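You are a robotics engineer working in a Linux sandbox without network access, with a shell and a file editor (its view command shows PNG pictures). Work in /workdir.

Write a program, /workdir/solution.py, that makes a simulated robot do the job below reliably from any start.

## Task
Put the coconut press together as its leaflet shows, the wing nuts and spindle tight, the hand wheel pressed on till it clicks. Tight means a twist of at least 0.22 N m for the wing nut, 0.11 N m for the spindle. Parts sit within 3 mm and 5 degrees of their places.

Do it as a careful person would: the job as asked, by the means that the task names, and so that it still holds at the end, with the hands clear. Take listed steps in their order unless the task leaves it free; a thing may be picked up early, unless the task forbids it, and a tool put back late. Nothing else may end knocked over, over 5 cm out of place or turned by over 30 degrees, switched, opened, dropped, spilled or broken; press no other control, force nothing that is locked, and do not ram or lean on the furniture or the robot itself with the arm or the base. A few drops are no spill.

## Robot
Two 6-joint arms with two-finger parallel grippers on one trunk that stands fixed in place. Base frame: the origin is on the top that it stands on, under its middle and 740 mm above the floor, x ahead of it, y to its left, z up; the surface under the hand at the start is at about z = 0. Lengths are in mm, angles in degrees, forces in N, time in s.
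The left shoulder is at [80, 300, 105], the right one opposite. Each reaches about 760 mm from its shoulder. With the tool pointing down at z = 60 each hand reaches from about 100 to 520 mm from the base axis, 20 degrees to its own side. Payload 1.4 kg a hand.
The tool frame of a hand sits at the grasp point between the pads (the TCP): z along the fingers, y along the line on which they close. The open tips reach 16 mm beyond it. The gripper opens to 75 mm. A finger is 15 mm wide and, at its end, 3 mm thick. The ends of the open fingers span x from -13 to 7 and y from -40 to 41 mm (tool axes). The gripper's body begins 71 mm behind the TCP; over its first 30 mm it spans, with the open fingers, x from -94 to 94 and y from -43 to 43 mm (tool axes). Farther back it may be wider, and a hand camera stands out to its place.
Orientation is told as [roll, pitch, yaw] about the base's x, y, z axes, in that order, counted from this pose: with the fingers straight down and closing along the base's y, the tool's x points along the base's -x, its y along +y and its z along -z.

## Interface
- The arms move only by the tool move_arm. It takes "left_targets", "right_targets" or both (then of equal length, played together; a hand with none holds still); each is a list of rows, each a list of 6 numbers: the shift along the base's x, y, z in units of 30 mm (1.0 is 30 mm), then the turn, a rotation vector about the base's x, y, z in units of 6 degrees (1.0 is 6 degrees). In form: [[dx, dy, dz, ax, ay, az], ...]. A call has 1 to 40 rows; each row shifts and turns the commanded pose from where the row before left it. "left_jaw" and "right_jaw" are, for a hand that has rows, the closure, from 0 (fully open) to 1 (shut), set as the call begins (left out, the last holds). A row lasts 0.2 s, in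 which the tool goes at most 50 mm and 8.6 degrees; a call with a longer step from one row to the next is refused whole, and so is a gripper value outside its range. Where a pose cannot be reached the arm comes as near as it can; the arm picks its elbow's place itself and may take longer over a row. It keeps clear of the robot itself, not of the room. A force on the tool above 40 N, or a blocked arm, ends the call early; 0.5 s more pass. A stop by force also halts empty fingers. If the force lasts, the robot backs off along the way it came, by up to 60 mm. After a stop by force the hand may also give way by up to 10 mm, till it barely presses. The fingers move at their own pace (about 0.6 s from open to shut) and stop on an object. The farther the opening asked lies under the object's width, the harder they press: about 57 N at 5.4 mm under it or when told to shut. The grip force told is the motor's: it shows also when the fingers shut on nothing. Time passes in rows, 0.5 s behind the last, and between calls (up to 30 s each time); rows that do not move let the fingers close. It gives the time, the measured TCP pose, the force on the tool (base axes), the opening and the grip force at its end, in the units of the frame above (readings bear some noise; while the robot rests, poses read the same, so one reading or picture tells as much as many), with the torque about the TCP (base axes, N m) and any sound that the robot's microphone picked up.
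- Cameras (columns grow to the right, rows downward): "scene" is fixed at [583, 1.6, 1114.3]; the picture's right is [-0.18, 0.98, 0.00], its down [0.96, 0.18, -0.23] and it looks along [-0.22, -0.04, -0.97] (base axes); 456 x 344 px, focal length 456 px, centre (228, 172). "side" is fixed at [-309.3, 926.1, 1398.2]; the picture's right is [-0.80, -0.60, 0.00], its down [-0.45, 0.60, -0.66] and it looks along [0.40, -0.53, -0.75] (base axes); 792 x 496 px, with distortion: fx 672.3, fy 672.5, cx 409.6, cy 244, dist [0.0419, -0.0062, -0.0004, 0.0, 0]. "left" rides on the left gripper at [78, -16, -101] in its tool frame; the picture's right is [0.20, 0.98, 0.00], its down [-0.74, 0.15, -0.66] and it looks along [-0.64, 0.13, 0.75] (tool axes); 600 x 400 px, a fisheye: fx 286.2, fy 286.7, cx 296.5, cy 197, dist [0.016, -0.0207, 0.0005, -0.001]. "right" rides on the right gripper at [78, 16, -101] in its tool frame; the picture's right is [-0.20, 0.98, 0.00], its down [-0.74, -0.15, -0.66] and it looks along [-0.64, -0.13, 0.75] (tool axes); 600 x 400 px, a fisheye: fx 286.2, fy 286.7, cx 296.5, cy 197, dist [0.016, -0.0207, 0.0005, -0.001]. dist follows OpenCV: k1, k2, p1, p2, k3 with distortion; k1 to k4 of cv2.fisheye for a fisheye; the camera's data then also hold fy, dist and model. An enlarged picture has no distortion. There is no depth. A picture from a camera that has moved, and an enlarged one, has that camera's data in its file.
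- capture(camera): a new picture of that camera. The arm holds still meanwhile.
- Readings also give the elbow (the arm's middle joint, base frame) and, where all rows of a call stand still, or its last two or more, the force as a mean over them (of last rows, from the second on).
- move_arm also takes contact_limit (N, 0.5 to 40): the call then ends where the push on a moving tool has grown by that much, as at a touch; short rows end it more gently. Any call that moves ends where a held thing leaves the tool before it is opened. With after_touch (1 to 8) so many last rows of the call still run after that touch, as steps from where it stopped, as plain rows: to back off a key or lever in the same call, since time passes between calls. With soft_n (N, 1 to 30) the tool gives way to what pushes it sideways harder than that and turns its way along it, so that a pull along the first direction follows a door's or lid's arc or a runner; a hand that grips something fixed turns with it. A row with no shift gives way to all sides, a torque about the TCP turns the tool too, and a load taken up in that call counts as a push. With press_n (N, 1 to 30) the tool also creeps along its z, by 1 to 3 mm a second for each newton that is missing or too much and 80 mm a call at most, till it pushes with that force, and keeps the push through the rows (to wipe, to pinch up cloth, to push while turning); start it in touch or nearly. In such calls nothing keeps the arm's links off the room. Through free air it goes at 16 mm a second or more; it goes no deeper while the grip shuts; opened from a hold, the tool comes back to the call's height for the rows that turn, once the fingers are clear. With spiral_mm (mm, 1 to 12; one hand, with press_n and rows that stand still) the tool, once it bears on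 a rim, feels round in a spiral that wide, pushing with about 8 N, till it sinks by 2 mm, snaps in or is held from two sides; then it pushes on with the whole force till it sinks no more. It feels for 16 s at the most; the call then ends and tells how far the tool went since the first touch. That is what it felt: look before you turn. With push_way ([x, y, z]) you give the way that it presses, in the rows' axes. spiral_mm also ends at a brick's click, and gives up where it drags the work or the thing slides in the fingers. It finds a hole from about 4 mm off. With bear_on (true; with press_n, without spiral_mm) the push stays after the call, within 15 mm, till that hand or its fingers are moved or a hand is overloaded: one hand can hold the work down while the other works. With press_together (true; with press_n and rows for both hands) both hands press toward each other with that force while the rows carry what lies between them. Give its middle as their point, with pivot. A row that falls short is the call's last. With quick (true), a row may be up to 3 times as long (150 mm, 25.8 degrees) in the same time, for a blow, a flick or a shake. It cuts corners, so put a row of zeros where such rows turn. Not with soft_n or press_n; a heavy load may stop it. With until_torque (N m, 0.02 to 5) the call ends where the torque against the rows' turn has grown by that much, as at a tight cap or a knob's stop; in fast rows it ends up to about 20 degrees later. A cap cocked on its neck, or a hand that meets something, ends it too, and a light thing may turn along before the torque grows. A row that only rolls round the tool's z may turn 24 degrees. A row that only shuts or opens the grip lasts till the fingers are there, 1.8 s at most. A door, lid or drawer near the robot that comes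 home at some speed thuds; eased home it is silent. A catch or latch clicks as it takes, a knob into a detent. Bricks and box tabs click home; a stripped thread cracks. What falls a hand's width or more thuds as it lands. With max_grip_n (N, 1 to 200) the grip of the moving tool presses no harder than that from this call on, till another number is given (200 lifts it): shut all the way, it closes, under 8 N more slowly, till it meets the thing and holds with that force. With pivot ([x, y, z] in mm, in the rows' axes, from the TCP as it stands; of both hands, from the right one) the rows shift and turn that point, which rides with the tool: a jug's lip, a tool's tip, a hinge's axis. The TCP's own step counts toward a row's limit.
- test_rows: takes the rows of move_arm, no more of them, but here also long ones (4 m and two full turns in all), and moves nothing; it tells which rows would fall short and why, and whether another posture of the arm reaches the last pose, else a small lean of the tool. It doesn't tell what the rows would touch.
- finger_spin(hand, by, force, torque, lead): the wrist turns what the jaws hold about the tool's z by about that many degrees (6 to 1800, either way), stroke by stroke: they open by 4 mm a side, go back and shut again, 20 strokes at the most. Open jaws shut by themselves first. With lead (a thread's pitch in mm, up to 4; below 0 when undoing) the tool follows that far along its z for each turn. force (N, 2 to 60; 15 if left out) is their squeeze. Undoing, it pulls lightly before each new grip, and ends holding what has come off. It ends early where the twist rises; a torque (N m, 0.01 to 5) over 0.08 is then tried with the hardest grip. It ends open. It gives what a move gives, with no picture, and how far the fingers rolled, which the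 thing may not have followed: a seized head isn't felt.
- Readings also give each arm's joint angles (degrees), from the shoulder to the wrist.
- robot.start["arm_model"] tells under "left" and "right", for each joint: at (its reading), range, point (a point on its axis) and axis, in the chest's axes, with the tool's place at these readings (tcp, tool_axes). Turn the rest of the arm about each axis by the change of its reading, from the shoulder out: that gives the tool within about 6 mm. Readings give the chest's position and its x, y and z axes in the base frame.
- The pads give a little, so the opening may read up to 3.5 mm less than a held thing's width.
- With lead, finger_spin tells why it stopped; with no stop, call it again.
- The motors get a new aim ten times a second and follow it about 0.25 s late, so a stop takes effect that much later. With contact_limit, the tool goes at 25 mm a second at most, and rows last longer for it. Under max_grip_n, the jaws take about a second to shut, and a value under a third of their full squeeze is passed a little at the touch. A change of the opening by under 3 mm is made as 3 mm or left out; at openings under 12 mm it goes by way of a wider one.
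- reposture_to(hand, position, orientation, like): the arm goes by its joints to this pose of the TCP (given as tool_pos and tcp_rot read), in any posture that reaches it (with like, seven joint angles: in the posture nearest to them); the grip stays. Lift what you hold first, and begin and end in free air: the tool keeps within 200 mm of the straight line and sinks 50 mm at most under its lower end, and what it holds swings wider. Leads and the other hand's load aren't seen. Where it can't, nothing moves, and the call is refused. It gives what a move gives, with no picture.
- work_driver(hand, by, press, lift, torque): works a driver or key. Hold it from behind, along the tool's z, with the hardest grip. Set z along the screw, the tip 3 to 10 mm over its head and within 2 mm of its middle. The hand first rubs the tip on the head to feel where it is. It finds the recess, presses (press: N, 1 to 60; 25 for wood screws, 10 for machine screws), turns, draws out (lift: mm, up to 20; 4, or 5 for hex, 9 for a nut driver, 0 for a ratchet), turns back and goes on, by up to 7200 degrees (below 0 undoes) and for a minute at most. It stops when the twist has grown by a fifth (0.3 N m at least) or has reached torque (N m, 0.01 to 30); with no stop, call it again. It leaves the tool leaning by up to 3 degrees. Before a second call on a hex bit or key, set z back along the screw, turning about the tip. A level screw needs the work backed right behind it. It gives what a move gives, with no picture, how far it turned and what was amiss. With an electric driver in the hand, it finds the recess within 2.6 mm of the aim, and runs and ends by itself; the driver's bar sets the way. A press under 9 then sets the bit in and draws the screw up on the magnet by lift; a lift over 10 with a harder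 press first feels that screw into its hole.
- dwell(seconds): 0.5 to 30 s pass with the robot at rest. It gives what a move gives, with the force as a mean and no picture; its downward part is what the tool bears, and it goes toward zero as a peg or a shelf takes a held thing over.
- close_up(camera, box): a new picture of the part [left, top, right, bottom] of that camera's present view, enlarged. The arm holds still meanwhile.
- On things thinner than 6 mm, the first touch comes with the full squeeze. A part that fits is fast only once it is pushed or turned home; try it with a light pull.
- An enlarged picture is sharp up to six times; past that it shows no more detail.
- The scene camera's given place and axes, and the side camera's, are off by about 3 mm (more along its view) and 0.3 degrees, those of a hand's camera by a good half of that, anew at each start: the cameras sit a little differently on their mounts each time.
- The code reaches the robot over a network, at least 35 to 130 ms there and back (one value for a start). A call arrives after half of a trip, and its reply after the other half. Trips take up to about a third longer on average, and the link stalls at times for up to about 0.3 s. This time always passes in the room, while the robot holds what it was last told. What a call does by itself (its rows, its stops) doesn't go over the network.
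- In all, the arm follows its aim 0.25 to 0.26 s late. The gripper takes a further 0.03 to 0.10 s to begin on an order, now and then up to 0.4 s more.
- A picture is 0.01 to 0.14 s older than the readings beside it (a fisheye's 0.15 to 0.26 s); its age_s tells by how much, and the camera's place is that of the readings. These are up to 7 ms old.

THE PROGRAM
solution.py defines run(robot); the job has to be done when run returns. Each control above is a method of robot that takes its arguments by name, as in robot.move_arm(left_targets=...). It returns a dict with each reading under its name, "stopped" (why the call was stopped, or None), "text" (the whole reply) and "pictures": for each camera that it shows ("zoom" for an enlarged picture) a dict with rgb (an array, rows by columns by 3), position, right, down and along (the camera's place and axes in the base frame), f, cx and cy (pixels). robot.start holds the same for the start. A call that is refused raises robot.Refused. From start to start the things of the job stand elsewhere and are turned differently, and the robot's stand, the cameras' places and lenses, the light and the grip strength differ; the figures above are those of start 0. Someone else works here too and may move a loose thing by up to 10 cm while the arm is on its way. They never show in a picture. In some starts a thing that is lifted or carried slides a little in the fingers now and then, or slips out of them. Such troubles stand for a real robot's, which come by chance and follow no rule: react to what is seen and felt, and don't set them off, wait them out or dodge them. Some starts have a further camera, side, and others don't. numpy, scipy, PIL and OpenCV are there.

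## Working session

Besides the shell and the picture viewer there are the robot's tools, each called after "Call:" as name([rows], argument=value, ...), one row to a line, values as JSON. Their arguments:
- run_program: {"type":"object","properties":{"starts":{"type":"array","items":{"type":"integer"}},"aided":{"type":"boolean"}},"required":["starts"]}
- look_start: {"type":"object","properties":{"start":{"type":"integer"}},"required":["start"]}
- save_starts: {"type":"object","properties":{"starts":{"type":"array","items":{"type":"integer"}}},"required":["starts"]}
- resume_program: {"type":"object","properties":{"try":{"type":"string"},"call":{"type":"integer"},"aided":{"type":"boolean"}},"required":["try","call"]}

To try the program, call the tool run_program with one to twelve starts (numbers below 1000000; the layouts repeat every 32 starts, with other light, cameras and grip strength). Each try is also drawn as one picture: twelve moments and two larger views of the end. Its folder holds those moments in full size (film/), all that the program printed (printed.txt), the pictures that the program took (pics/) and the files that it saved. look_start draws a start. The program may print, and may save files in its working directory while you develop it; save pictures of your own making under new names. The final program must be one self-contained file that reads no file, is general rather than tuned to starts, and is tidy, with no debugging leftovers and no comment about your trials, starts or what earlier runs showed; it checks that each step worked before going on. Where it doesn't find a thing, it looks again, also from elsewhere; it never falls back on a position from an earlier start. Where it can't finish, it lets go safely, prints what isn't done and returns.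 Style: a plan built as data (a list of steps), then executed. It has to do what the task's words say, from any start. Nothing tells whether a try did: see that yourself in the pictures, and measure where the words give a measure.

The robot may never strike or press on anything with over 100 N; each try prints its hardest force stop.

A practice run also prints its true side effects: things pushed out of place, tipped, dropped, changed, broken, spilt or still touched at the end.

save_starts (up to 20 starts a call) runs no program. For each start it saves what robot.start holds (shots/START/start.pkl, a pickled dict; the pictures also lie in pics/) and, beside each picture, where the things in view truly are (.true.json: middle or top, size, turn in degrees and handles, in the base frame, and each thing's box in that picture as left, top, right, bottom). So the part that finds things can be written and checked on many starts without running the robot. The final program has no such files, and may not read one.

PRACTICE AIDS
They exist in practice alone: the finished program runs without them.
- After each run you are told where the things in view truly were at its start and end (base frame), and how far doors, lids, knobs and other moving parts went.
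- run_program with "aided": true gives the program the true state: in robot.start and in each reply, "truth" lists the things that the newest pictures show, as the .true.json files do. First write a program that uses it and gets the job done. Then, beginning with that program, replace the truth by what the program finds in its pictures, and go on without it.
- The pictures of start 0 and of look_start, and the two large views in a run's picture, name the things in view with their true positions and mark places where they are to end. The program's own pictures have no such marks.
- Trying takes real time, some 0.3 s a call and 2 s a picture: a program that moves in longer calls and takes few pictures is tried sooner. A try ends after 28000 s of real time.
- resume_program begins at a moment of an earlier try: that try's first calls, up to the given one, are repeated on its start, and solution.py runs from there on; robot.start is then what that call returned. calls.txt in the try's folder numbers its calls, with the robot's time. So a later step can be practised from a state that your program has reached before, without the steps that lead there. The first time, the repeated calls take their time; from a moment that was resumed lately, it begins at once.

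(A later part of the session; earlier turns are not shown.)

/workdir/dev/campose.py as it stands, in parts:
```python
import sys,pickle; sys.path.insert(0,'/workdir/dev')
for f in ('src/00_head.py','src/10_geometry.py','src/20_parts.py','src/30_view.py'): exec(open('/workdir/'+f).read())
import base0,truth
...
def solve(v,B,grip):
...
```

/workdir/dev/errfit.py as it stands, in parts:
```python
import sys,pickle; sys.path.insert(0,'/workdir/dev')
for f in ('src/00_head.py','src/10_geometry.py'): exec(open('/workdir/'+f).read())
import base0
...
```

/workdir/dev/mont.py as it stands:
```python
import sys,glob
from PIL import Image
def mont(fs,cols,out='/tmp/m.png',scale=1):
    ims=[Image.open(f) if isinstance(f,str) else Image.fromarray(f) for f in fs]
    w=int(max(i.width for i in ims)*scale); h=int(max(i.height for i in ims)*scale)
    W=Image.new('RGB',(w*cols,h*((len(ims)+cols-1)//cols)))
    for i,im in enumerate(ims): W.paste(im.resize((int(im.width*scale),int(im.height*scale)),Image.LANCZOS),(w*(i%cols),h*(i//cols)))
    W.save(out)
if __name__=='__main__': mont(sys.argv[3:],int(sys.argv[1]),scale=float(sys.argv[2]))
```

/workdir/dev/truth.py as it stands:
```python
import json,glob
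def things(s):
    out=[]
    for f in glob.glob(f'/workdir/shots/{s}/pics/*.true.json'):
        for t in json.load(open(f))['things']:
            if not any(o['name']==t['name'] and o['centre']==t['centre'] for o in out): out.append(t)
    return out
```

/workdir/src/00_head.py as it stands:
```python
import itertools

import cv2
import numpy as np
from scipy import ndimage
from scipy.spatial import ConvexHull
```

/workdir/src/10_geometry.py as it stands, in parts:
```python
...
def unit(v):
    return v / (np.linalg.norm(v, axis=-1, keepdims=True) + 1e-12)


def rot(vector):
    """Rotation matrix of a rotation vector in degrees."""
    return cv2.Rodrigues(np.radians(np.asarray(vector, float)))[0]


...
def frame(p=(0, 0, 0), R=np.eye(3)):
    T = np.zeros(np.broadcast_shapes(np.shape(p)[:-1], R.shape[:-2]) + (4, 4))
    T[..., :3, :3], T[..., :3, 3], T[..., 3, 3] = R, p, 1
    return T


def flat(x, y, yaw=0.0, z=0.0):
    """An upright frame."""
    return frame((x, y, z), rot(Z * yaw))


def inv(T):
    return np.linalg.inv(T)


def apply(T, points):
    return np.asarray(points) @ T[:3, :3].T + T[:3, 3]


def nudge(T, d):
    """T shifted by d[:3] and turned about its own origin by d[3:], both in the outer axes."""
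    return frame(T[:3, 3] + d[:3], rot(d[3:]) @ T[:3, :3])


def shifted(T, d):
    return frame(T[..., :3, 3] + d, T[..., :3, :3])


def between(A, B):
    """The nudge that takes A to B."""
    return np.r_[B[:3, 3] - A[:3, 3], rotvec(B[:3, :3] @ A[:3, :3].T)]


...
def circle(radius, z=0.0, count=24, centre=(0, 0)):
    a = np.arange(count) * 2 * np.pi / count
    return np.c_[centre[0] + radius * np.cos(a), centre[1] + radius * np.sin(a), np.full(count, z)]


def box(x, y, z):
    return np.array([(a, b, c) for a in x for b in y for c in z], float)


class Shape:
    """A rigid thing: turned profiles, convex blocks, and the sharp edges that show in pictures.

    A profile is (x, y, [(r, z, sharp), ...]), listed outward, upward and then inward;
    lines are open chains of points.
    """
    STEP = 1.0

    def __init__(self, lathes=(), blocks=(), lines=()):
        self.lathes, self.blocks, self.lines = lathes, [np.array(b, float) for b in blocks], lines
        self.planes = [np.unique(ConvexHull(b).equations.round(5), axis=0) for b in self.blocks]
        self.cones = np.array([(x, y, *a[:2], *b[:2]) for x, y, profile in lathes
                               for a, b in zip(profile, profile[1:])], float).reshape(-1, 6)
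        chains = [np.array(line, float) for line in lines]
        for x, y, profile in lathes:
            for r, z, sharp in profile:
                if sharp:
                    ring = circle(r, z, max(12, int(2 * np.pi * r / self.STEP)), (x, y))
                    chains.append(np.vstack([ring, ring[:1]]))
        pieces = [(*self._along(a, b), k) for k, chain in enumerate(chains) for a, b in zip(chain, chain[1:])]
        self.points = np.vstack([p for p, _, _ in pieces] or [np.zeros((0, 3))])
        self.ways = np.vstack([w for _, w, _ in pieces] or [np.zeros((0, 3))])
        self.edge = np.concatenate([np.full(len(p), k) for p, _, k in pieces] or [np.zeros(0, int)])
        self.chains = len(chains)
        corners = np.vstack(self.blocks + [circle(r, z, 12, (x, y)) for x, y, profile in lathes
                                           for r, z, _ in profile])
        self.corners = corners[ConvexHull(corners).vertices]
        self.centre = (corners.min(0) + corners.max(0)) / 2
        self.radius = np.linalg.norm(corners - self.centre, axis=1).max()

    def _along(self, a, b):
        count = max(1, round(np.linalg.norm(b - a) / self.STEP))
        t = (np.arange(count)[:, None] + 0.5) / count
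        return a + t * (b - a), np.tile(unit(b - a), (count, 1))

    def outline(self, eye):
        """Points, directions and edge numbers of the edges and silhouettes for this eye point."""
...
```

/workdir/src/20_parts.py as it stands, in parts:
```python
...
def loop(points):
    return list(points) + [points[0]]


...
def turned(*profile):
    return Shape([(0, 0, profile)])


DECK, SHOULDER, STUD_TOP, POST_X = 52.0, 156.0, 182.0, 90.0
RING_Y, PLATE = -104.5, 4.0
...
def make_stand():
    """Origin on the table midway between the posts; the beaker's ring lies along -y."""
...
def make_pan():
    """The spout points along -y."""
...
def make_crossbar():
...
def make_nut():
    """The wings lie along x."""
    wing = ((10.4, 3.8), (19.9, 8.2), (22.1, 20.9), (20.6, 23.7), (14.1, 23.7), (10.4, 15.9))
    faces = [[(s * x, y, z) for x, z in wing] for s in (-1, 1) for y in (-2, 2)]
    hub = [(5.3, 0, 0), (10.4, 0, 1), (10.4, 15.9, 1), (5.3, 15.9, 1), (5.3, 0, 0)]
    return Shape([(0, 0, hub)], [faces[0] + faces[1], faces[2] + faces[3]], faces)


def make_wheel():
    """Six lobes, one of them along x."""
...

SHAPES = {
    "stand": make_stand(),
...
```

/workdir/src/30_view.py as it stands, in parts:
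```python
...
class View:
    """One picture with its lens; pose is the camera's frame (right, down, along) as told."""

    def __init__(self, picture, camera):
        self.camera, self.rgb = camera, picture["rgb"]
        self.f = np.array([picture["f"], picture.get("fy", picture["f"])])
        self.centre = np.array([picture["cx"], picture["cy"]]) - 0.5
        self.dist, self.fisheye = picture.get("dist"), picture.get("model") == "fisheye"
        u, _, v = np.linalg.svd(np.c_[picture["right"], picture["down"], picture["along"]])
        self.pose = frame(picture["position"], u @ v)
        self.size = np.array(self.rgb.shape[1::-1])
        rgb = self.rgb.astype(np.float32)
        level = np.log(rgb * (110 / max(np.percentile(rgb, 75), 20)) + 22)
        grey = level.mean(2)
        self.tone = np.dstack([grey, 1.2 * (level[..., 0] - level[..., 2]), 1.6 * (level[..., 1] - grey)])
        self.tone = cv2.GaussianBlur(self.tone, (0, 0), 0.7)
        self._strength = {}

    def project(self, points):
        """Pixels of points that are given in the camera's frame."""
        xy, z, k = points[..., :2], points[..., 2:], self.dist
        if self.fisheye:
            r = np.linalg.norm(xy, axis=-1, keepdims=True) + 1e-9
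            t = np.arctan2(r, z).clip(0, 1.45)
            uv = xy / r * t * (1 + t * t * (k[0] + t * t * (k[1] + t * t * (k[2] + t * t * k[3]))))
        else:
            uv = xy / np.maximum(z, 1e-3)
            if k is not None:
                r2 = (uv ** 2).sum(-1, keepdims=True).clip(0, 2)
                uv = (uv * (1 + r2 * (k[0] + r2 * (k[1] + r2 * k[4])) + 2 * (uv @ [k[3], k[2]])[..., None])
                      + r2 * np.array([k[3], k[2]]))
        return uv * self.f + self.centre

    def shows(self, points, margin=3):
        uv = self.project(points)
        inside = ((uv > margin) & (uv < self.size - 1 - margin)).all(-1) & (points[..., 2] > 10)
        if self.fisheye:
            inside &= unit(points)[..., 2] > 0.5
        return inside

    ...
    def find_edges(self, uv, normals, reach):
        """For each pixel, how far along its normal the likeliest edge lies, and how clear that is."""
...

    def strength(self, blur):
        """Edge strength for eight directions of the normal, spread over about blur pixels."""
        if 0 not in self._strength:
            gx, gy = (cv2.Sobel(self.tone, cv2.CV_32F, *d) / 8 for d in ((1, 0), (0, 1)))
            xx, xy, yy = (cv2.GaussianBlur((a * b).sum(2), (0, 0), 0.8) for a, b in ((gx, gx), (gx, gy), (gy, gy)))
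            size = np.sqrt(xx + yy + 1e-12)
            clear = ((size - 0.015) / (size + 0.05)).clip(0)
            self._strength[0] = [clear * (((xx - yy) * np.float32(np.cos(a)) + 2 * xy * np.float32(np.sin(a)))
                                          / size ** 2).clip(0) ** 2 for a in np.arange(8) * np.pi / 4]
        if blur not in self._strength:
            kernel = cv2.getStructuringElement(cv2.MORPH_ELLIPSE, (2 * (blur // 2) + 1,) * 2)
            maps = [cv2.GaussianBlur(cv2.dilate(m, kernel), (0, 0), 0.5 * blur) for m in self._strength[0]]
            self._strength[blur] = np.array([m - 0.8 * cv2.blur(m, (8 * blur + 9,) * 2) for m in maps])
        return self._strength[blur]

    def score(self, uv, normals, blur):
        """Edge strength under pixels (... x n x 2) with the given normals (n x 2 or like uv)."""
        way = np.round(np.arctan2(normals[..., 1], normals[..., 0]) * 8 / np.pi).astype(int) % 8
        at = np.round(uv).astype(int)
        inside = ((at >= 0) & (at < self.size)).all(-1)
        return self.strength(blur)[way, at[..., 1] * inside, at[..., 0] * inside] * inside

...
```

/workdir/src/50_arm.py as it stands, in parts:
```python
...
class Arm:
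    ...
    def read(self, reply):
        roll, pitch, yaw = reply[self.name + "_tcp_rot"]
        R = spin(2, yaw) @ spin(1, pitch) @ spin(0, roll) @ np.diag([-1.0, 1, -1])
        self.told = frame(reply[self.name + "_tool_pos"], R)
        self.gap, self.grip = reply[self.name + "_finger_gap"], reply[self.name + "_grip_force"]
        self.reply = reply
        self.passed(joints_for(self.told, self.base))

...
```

```bash
cd /workdir; rm -f /tmp/m.png; python3 - <<'E'
import sys,pickle; sys.path.insert(0,'/workdir/dev')
for f in ('00_head','10_geometry','20_parts','30_view'): exec(open('/workdir/src/%s.py'%f).read())
import truth
from mont import mont
np.set_printoptions(precision=2,suppress=True,linewidth=200)
V=[]
for s in (5,6,16,17,18,19,25,31):
    d=pickle.load(open(f'/workdir/shots/{s}/start.pkl','rb')); t=[t for t in truth.things(s) if t['name']=='press leaflet'][0]
    for c in ('scene','side'):
        if c in d['pictures']: V.append((View(d['pictures'][c],c),flat(*t['centre'][:2])))
def pts(x0,z0,x1,z1,w=210):
    t=np.linspace(0,1,30)[:,None]; C=np.array([(x0,-w,z0),(x0,w,z0),(x1,w,z1),(x1,-w,z1)])
    return np.vstack([C[i]+(C[(i+1)%4]-C[i])*t for i in range(4)]),np.vstack([np.tile(unit(C[(i+1)%4]-C[i]),(30,1)) for i in range(4)])
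def sc(p):
    P,W=pts(*p); S=0
    for v,T in V:
        M=inv(v.pose)@T; uv=v.project(apply(M,P)); n=unit(v.project(apply(M,P+W))-uv)[:,::-1]*[1,-1]
        sh=box(range(-4,5),range(-4,5),(0,))[:,None,:2]
        S+=v.score(uv+sh,n,2).mean(1).max()
    return S/len(V)
R=sorted(((sc((x0,z0,x1,z1)),x0,z0,x1,z1) for x0 in (-96,) for z0 in (3,) for x1 in range(40,100,4) for z1 in (257,261,265)),reverse=True); print(R[:5])
ims=[]
for v,T in V[:6]:
    im=v.rgb.copy(); uv=v.project(apply(inv(v.pose)@T,pts(*R[0][1:])[0])).round().astype(int)
    for a in uv: cv2.circle(im,tuple(a.tolist()),1,(255,0,255),-1)
    ims.append(im)
mont(ims,3,scale=.7)
L=pickle.load(open('runs/012_start0/log.pkl','rb')); raw=L[0][2]['pictures']['scene']['rgb']
for n,k,r in L[3:12]:
    b=k['box']; print(b,raw[b[1]:b[3],b[0]:b[2]].mean((0,1)),r['pictures']['zoom']['rgb'].mean((0,1)),r['pictures']['zoom']['rgb'].shape)
L=pickle.load(open('runs/007_start0/log.pkl','rb'))
for i,(n,k,r) in enumerate(L):
    if n=='close_up' and i<30:
        raw=L[i-1][2]['pictures'][k['camera']]['rgb']; b=k['box']; z=r['pictures']['zoom']; print(b,raw[b[1]:b[3],b[0]:b[2]].mean((0,1)),z['rgb'].mean((0,1)),z['rgb'].shape,z['f'],z['cx'],z['cy'])
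E
```

```text
[(np.float32(0.3387185), -96, 3, 56, 261), (np.float32(0.33817852), -96, 3, 56, 265), (np.float32(0.3356136), -96, 3, 52, 265), (np.float32(0.3336527), -96, 3, 60, 257), (np.float32(0.33340716), -96, 3, 56, 257)]
[0, 0, 155, 116] [ 89.65  99.03 100.12] [92.69 98.37 97.15] (344, 456, 3)
[149, 0, 307, 116] [110.23 127.23 132.46] [115.3  132.75 137.94] (344, 456, 3)
[301, 0, 456, 116] [123.4  132.6  133.92] [112.85 124.17 126.81] (344, 456, 3)
[0, 112, 155, 231] [80.46 92.7  98.19] [75.02 86.24 90.87] (344, 456, 3)
[149, 112, 307, 231] [104.37 111.52 113.16] [ 98.57 104.93 106.17] (344, 456, 3)
[301, 112, 456, 231] [111.75 123.22 124.97] [112.15 126.99 128.33] (344, 456, 3)
[0, 227, 155, 344] [ 98.09 107.   106.93] [91.3  99.9  99.76] (344, 456, 3)
[149, 227, 307, 344] [116.08 118.42 114.19] [109.11 111.33 107.53] (344, 456, 3)
[301, 227, 456, 344] [ 91.94 103.22 104.  ] [101.33 114.55 115.76] (344, 456, 3)
[70, 0, 527, 252] [77.05 87.77 90.87] [ 93.49 107.52 110.95] (600, 600, 3) 220.1 294.6 402.3
[153, 7, 448, 204] [ 90.15 104.03 103.16] [ 88.32 104.44 107.09] (600, 600, 3) 439.0 289.4 488.1
[144, 0, 451, 192] [62.58 72.68 76.65] [71.26 81.4  85.12] (600, 600, 3) 410.1 297.3 496.0
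[163, 10, 432, 189] [ 89.76 107.12 112.64] [ 85.04 102.17 108.27] (600, 600, 3) 496.0 297.1 515.3
[185, 32, 401, 176] [ 91.15 116.28 126.44] [ 74.45  93.68 100.95] (600, 600, 3) 668.1 310.8 553.9
[186, 12, 391, 150] [ 82.36 105.67 115.33] [ 76.43  97.81 106.78] (600, 600, 3) 681.6 325.9 628.7
[182, 14, 401, 160] [82.25 95.14 98.89] [ 79.03  96.09 102.75] (600, 600, 3) 636.0 315.4 592.8
```

View /tmp/m.png

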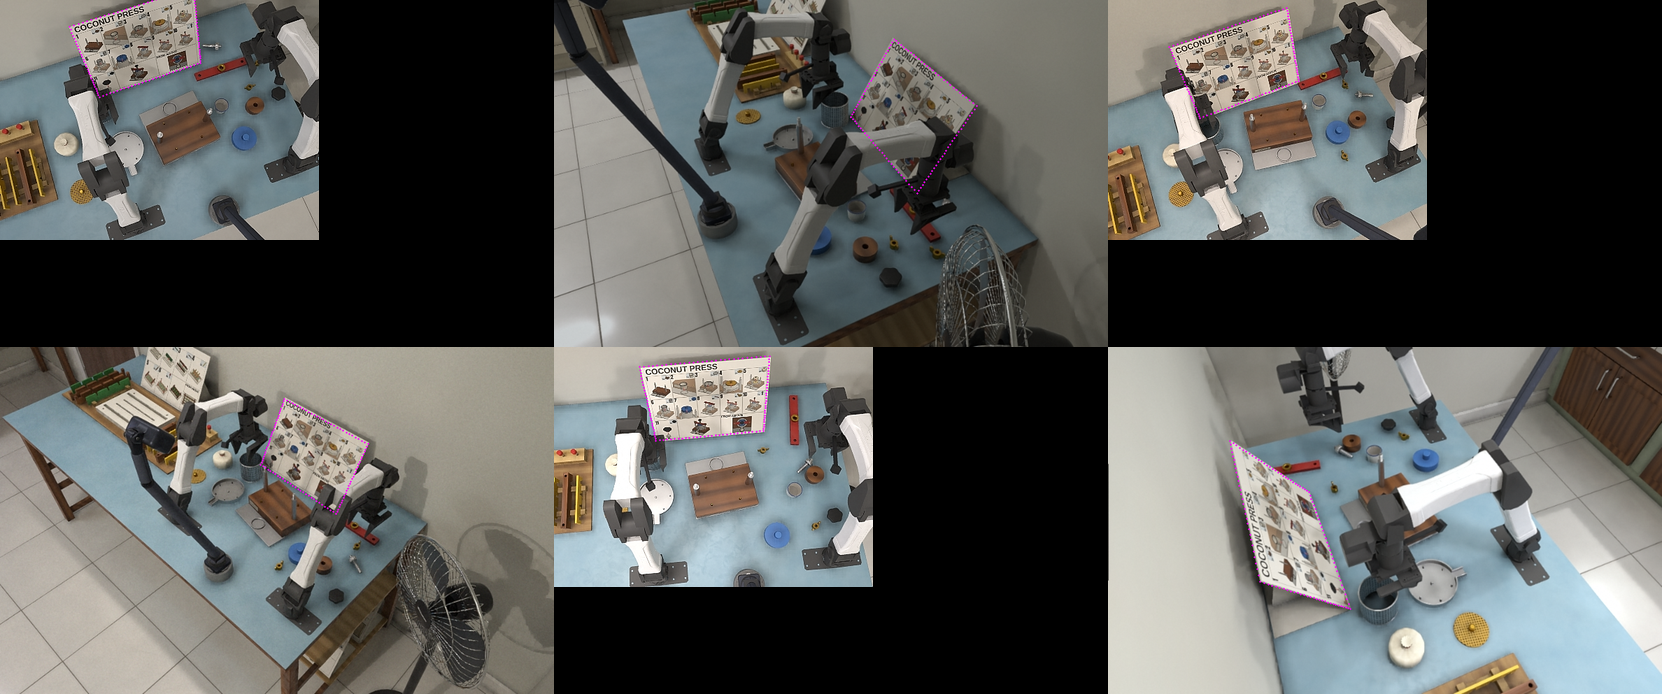

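```bash
cd /workdir; python3 - <<'E'
s=open('src/10_geometry.py').read()
old=s[s.index("        corners = np.vstack(self.blocks + [circle"):s.index("    def _along")]
new='''        self.pieces = self.blocks + [np.vstack([circle(r, z, 16, (x, y)) for r, z, _ in profile])
                                     for x, y, profile in lathes]
        corners = np.vstack(self.pieces)
        self.corners = corners[ConvexHull(corners).vertices]
        self.low, self.high = corners.min(0), corners.max(0)
        self.centre = (self.low + self.high) / 2
        self.radius = np.linalg.norm(corners - self.centre, axis=1).max()
        self.sections = [self._section(profile) for _, _, profile in lathes]

    def _section(self, profile):
        """Distances from a profile, on a grid of half millimetres."""
        points = np.array(profile, float)[:, :2]
        if points[-1, 0] == 0:
            points = np.vstack([points, (0, points[0, 1])])
        low = np.array([0, points[:, 1].min() - self.NEAR])
        solid = np.zeros((2 * (points.max(0) + self.NEAR - low)).astype(int)[::-1] + 1, np.uint8)
        cv2.fillPoly(solid, [np.round(2 * (points - low)).astype(np.int32)], 1)
        return low[1], ndimage.distance_transform_edt(solid == 0).T / 2

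    def distance(self, points):
        """How far points lie from the solid; beyond NEAR it may be too little."""
        far = np.linalg.norm(points - points.clip(self.low, self.high), axis=1)
        near = far < self.NEAR
        p = points[near]
        found = [(p @ planes[:, :3].T + planes[:, 3]).max(1) for planes in self.planes]
        for (x, y, _), (floor, grid) in zip(self.lathes, self.sections):
            r, z = np.hypot(p[:, 0] - x, p[:, 1] - y), p[:, 2] - floor
            found.append(grid[(2 * r + 0.5).astype(int).clip(0, grid.shape[0] - 1),
                              (2 * z + 0.5).astype(int).clip(0, grid.shape[1] - 1)])
        far[near] = np.maximum(far[near], np.min(found, axis=0))
        return far

'''
s=s.replace(old,new).replace("    STEP = 1.0\n","    STEP, NEAR = 1.0, 75.0\n")
open('src/10_geometry.py','w').write(s)

s=open('src/20_parts.py').read()
s=s[:s.index("SHAPES = {")]
s+='''def make_leaflet():
    """A board that leans back along x."""
    face = [(-96, -210, 3), (-96, 210, 3), (56, 210, 263), (56, -210, 263)]
    return Shape([], [face + [(x, y, z) for x, z in ((96, 0), (62, 260)) for y in (-210, 210)]], [loop(face)])


class Kind:
    """What a part looks like and how it may lie.

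    colours: points in the part with the colour that they show;
    fold: how often it repeats in a turn about its z (0 for a round part);
    rests: the turns from upright in which it can lie on the table.
    """

    def __init__(self, shape, colours, fold=0, rests=((0, 0, 0),)):
        self.shape, self.fold = shape, fold
        self.colours = [(name, np.array(points, float)) for name, points in colours.items()]
        self.rests = [self._resting(rot(turn)) for turn in rests]

    def _resting(self, R):
        middle = R @ [0, 0, self.shape.centre[2]]
        return frame((-middle[0], -middle[1], -(self.shape.corners @ R[2]).min()), R)

    def period(self, rest):
        """The turn on the table after which it looks the same (0: any)."""
        return 360 if rest[2, 2] ** 2 < 0.99 else 360 / self.fold if self.fold else 0


def rings(*sizes):
    return np.vstack([circle(r, z, 8) for r, z in sizes])


KINDS = {
    "stand": Kind(make_stand(), {"wood": box((-95, -45, 0, 45, 95), (-62, 0, 62), (DECK,)),
                                 "pale": box((-95, -50, 50, 95), (-127, -110), (PLATE,))}, 1),
    "leaflet": Kind(make_leaflet(), {"pale": [(-96 + 152 * t, y, 3 + 260 * t) for t in (0.03, 0.33, 0.66, 0.96)
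                                              for y in (-203, -130, -45, 45, 130, 203)]}, 1),
    "pan": Kind(make_pan(), {"pale": np.vstack([rings((58, 10), (25, 4)), box((-3, 3), (-75, -90), (6,))])}, 1),
    "crossbar": Kind(make_crossbar(), {"red": box((-100, -70, -45, -25, 25, 45, 70, 100), (-9, 9), (10,))}, 2),
    "piston": Kind(turned((0, 0, 0), (43.3, 0, 1), (43.5, 26, 1), (12, 26, 1), (12, 43.5, 0), (10.3, 46, 1),
                          (0, 46, 0)), {"blue": rings((37, 16), (18, 24))}),
    "sieve": Kind(turned((0, 0, 0), (43, 0, 1), (43, 3.6, 1), (8, 3.6, 1), (8, 18, 1), (5, 21, 1), (0, 21, 0)),
                  {"brass": rings((37, 4), (18, 4))}),
    "bag": Kind(turned((0, 0, 0), (35.6, 0, 1), (40.3, 5, 0), (41.3, 22, 0), (40.3, 40, 1), (32.5, 47.4, 0),
                       (10.7, 51.5, 1), (10.7, 53, 0), (12.6, 65, 1), (0, 65, 0)),
                {"cream": rings((33, 32), (16, 48))}),
    "cylinder": Kind(turned((45, 0, 0), (48, 1.4, 1), (47, 3, 0), (47, 85, 0), (48, 86.4, 1), (45, 87.1, 1),
                            (45, 0, 1)), {"steel": rings((40, 20), (40, 72), (20, 48))}),
    "block": Kind(turned((0, 0, 0), (32, 0, 1), (32, 28, 1), (8.2, 28, 1), (7.4, 27, 0), (7.4, 2, 0)),
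                  {"wood": rings((26, 16), (17, 24))}),
    "beaker": Kind(turned((0, 0, 0), (22.6, 0, 1), (25.6, 36, 0), (26.2, 36, 1), (26.2, 38.3, 1), (24, 38.3, 1),
                          (24, 36, 1), (21, 2, 0), (0, 2, 0)), {"grey": rings((17, 24), (8, 16))}),
    "wheel": Kind(make_wheel(), {"black": rings((19, 20), (8, 20))}, 6),
    "nut": Kind(make_nut(), {"brass": np.vstack([circle(7.5, 12, 6), box((-17, -12, 12, 17), (0,), (16,))])}, 2),
    "spindle": Kind(turned((0, 0, 0), (5, 0, 1), (6.6, 2, 0), (6.6, 50, 0), (13.7, 50, 1), (13.7, 64, 1),
                           (4.8, 64, 0), (4.8, 74, 0), (3.8, 75, 1), (0, 75, 0)),
                    {"metal": np.vstack([box((0,), (0,), range(6, 72, 8)), box((0,), (-8, 8), (54, 60))])},
                    rests=((0, 81.6, 0),)),
}

# Red over blue, green over both, and brightness, as logarithms against the table top: middle and spread.
COLOURS = {
    "table": ((0, 0, -0.1), (0.11, 0.055, 0.55)),
    "wood": ((0.8, -0.07, -0.45), (0.4, 0.11, 0.6)),
    "brass": ((1.0, 0.15, -0.35), (0.55, 0.14, 0.8)),
    "red": ((1.15, -0.45, -0.7), (0.6, 0.25, 0.65)),
    "blue": ((-0.55, -0.05, -0.3), (0.33, 0.1, 0.6)),
    "pale": ((0.29, -0.045, 0.25), (0.15, 0.06, 0.65)),
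    "cream": ((0.41, -0.02, 0.2), (0.12, 0.05, 0.6)),
    "grey": ((0.32, -0.04, -0.25), (0.15, 0.06, 0.6)),
    "black": ((0.26, -0.04, -1.15), (0.18, 0.08, 0.5)),
    "steel": ((0.08, -0.02, -0.75), (0.18, 0.07, 0.48)),
    "metal": ((0.23, -0.04, -0.25), (0.15, 0.06, 0.95)),
}
'''
open('src/20_parts.py','w').write(s)

s=open('src/30_view.py').read()
old=s[s.index("    def __init__(self, picture, camera)"):s.index("    def project")]
new='''    def __init__(self, picture):
        self.f = np.array([picture["f"], picture.get("fy", picture["f"])])
        self.centre = np.array([picture["cx"], picture["cy"]]) - 0.5
        self.dist, self.fisheye = picture.get("dist"), picture.get("model") == "fisheye"
        u, _, v = np.linalg.svd(np.c_[picture["right"], picture["down"], picture["along"]])
        self.pose = frame(picture["position"], u @ v)
        self._develop(picture["rgb"].astype(np.float32))

    def _develop(self, rgb):
        self.rgb, self.size = rgb, np.array(rgb.shape[1::-1])
        level = np.log(rgb * np.float32(110 / max(np.percentile(rgb[::4, ::4], 75), 20)) + 22)
        grey = level.mean(2)
        tone = np.dstack([grey, 1.2 * (level[..., 0] - level[..., 2]), 1.6 * (level[..., 1] - grey)])
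        self.tone = cv2.GaussianBlur(tone, (0, 0), 0.7)
        self._strength, self._halved = None, None

    def halved(self, times=1):
        """The same view with half as many pixels each way."""
        if times <= 0 or self.size.min() < 80:
            return self
        if self._halved is None:
            small = self._halved = copy.copy(self)
            small.f, small.centre = self.f / 2, self.centre / 2
            small._develop(cv2.pyrDown(self.rgb))
        return self._halved.halved(times - 1)

    def colours(self):
        level = np.log(cv2.GaussianBlur(self.rgb, (0, 0), 0.6) + 8)
        red, green, blue = np.moveaxis(level, 2, 0)
        return np.dstack([red - blue, green - (red + blue) / 2, level.mean(2)])

'''
s=s.replace(old,new)
s=s[:s.index("    def strength(self, blur)")]
s+='''    def strength(self):
        """Edge strength above its surroundings, for eight directions of the normal, spread over a few pixels."""
        if self._strength is None:
            gx, gy = (cv2.Sobel(self.tone, cv2.CV_32F, *d) / 8 for d in ((1, 0), (0, 1)))
            xx, xy, yy = (cv2.GaussianBlur((a * b).sum(2), (0, 0), 0.8) for a, b in ((gx, gx), (gx, gy), (gy, gy)))
            size = np.sqrt(xx + yy + 1e-12)
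            clear, maps = ((size - 0.015) / (size + 0.05)).clip(0), []
            for a in np.arange(8) * np.pi / 4:
                m = clear * (((xx - yy) * float(np.cos(a)) + 2 * xy * float(np.sin(a))) / size ** 2).clip(0) ** 2
                m = cv2.GaussianBlur(m, (0, 0), 1.2)
                maps.append(m - 0.8 * cv2.blur(m, (25, 25)))
            self._strength = np.array(maps)
        return self._strength

    def score(self, uv, normals):
        """Mean edge strength under sets of pixels (... x n x 2) with the given normals (n x 2)."""
        way = np.round(np.arctan2(normals[..., 1], normals[..., 0]) * 8 / np.pi).astype(int) % 8
        u, v = np.moveaxis(np.round(uv).astype(int), -1, 0)
        inside = (u >= 0) & (u < self.size[0]) & (v >= 0) & (v < self.size[1])
        return (self.strength()[way, v * inside, u * inside] * inside).mean(-1)

    def edges_of(self, shape, pose, spacing):
        """The edges of a shape at pose that face the camera: points (camera frame), normals, edge numbers."""
        eye = inv(pose)[:3, 3]
        points, ways, edge = shape.outline(eye)
        seen = apply(pose, points)
        step = self.project(seen + 0.1 * ways @ pose[:3, :3].T) - self.project(seen)
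        run = np.cumsum(np.linalg.norm(step, axis=1).clip(0, 1) * 10 * shape.STEP / spacing)
        keep = np.flatnonzero((np.diff(np.floor(run), prepend=0) > 0) & self.shows(seen))
        keep = keep[~shape.hides(points[keep], eye)]
        return seen[keep], unit(step[keep])[:, ::-1] * [1, -1], edge[keep]

    def motion(self, points, pivot):
        """How pixels move when their points are nudged about the pivot (n x 2 x 6)."""
        slopes = self.slopes(points)
        return np.concatenate([slopes, np.radians(np.cross((points - pivot)[:, None], slopes))], 2)


class Screen:
    """What stands in a camera's way, in its frame: placed shapes and balls (x, y, z, radius)."""

    def __init__(self, shapes, balls):
        self.shapes, self.balls = [(shape, inv(pose)) for shape, pose in shapes], balls

    def hides(self, points):
        length = np.linalg.norm(points, axis=1, keepdims=True)
        centres, radii = self.balls[:, :3], self.balls[:, 3]
        along = ((points / length) @ centres.T).clip(0, length)
        square = (centres ** 2).sum(1) - 2 * along * ((points / length) @ centres.T) + along ** 2
        hidden = (square < radii ** 2).any(1)
        for shape, back in self.shapes:
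            hidden[~hidden] = shape.hides(apply(back, points[~hidden]), back[:3, 3])
        return hidden


class Fit:
    """Shapes that belong together, laid on the edges of a picture.

    pose is their frame in the camera's; spread is its covariance before the picture was seen.
    """
    MODEL_ERROR = 0.25

    def __init__(self, view, members, pose, screen):
        self.view, self.members, self.pose, self.screen = view, members, pose, screen
        self.count, self.match, self.H, self.pull = 0, 0.0, np.zeros((6, 6)), np.zeros(6)

    def visible(self, view, pose, spacing=3.0):
        placed = [(shape, pose @ offset) for shape, offset in self.members]
        found = []
        for k, (shape, where) in enumerate(placed):
            points, normals, edge = view.edges_of(shape, where, spacing)
            keep = ~Screen(placed[:k] + placed[k + 1:], np.zeros((0, 4))).hides(points)
            found.append((points[keep], normals[keep], edge[keep] + 1000 * k))
        points, normals, edge = (np.concatenate(column) for column in zip(*found))
        keep = ~self.screen.hides(points)
        return points[keep], normals[keep], edge[keep]

    def turn(self, poses, reach):
        """Start from whichever of poses matches best within reach (mm) across the picture."""
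        scale = self.view.f[0] / np.linalg.norm(self.pose[:3, 3])
        view = self.view.halved(int(np.log2(max(scale * self.members[0][0].radius / 30, 1))))
        steps = np.arange(-1, 1.01, 1 / max(1, round(reach * scale * view.f[0] / self.view.f[0] / 1.5)))
        shifts = box(steps, steps, (0,)) * reach @ self.up.T
        best = -1
        for pose in poses:
            points, normals, _ = self.visible(view, pose)
            if len(points) > 8:
                scores = view.score(view.project(points + shifts[:, None]), normals)
                scores *= len(points) / (len(points) + 15)
                if scores.max() > best:
                    best, self.pose = scores.max(), shifted(pose, shifts[scores.argmax()])

    def search(self, spread):
        """Try many poses at random, from coarse to fine."""
        values, vectors = np.linalg.eigh(spread)
        root, random = vectors * np.sqrt(values.clip(0)), np.random.default_rng(0)
        points, normals, _ = self.visible(self.view, self.pose, 8)
        if len(points) < 5:
            return
        motion = np.einsum("ni,nij->nj", normals, self.view.motion(points, self.pose[:3, 3]))
        wobble, taken = np.sqrt(((motion @ root) ** 2).sum(1).mean()), np.zeros(6)
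        extent = np.ptp(self.view.project(points), axis=0).max()
        share = 1.0
        while share * wobble > 1.2:
            view = self.view.halved(int(np.log2(max(min(share * wobble / 2.5, extent / 50), 1))))
            points, normals, _ = self.visible(view, self.pose)
            if len(points) < 5:
                return
            pick = random.permutation(len(points))[:260]
            points, normals = points[pick].astype(np.float32), normals[pick]
            tries = random.normal(size=(2400 if share == 1 else 1000, 6)) * 1.2 * share
            tries[0] = 0
            moves = np.einsum("nij,kj->kni", view.motion(points, self.pose[:3, 3]), tries @ root.T, optimize=True)
            scores = view.score(view.project(points) + moves, normals)
            scores = (scores + 0.01) * np.exp(-((tries + taken) ** 2).sum(1) / 120)
            step = tries[scores.argmax()]
            self.pose, taken, share = nudge(self.pose, root @ step), taken + step, share / 2.5

    def refine(self, spread):
        """Least squares on the nearest edges; each edge may lie a little off the model."""
        view, prior, start = self.view, np.linalg.inv(spread + 1e-4 * np.eye(6)), self.pose
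        for round_, reach in enumerate((3, 2.2, 1.6, 1.4)):
            if round_ % 2 == 0:
                points, normals, edge = self.visible(view, self.pose)
                if len(points) < 12:
                    return
                local, edge = apply(inv(self.pose), points), np.unique(edge, return_inverse=True)[1]
            points = apply(self.pose, local)
            offset, clear = view.find_edges(view.project(points), normals, reach)
            A = np.einsum("ni,nij->nj", normals, view.motion(points, self.pose[:3, 3]))
            weight = clear / (1 + (offset / reach) ** 2) ** 2
            play = self.MODEL_ERROR * view.f[0] / np.linalg.norm(self.pose[:3, 3]) + 0.15
            sums = np.zeros((edge.max() + 1, 8))
            np.add.at(sums, edge, weight[:, None] * np.c_[A, offset, np.ones(len(A))])
            shared = sums[:, :6].T / (sums[:, 7] + play ** -2)
            self.H = A.T @ (weight[:, None] * A) - shared @ sums[:, :6]
            self.pull = A.T @ (weight * offset) - shared @ sums[:, 6]
            step = np.linalg.solve(self.H + prior, self.pull + prior @ between(self.pose, start))
            self.pose, self.pull = nudge(self.pose, step), self.pull - self.H @ step
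        self.count = len(points)
        self.match = np.mean(clear * (np.abs(offset - A @ step) < 0.9 + play))
'''
open('src/30_view.py','w').write(s)
s=open('src/00_head.py').read().replace("import itertools","import copy\nimport itertools")
open('src/00_head.py','w').write(s)
E
```

```text
(no output)
```

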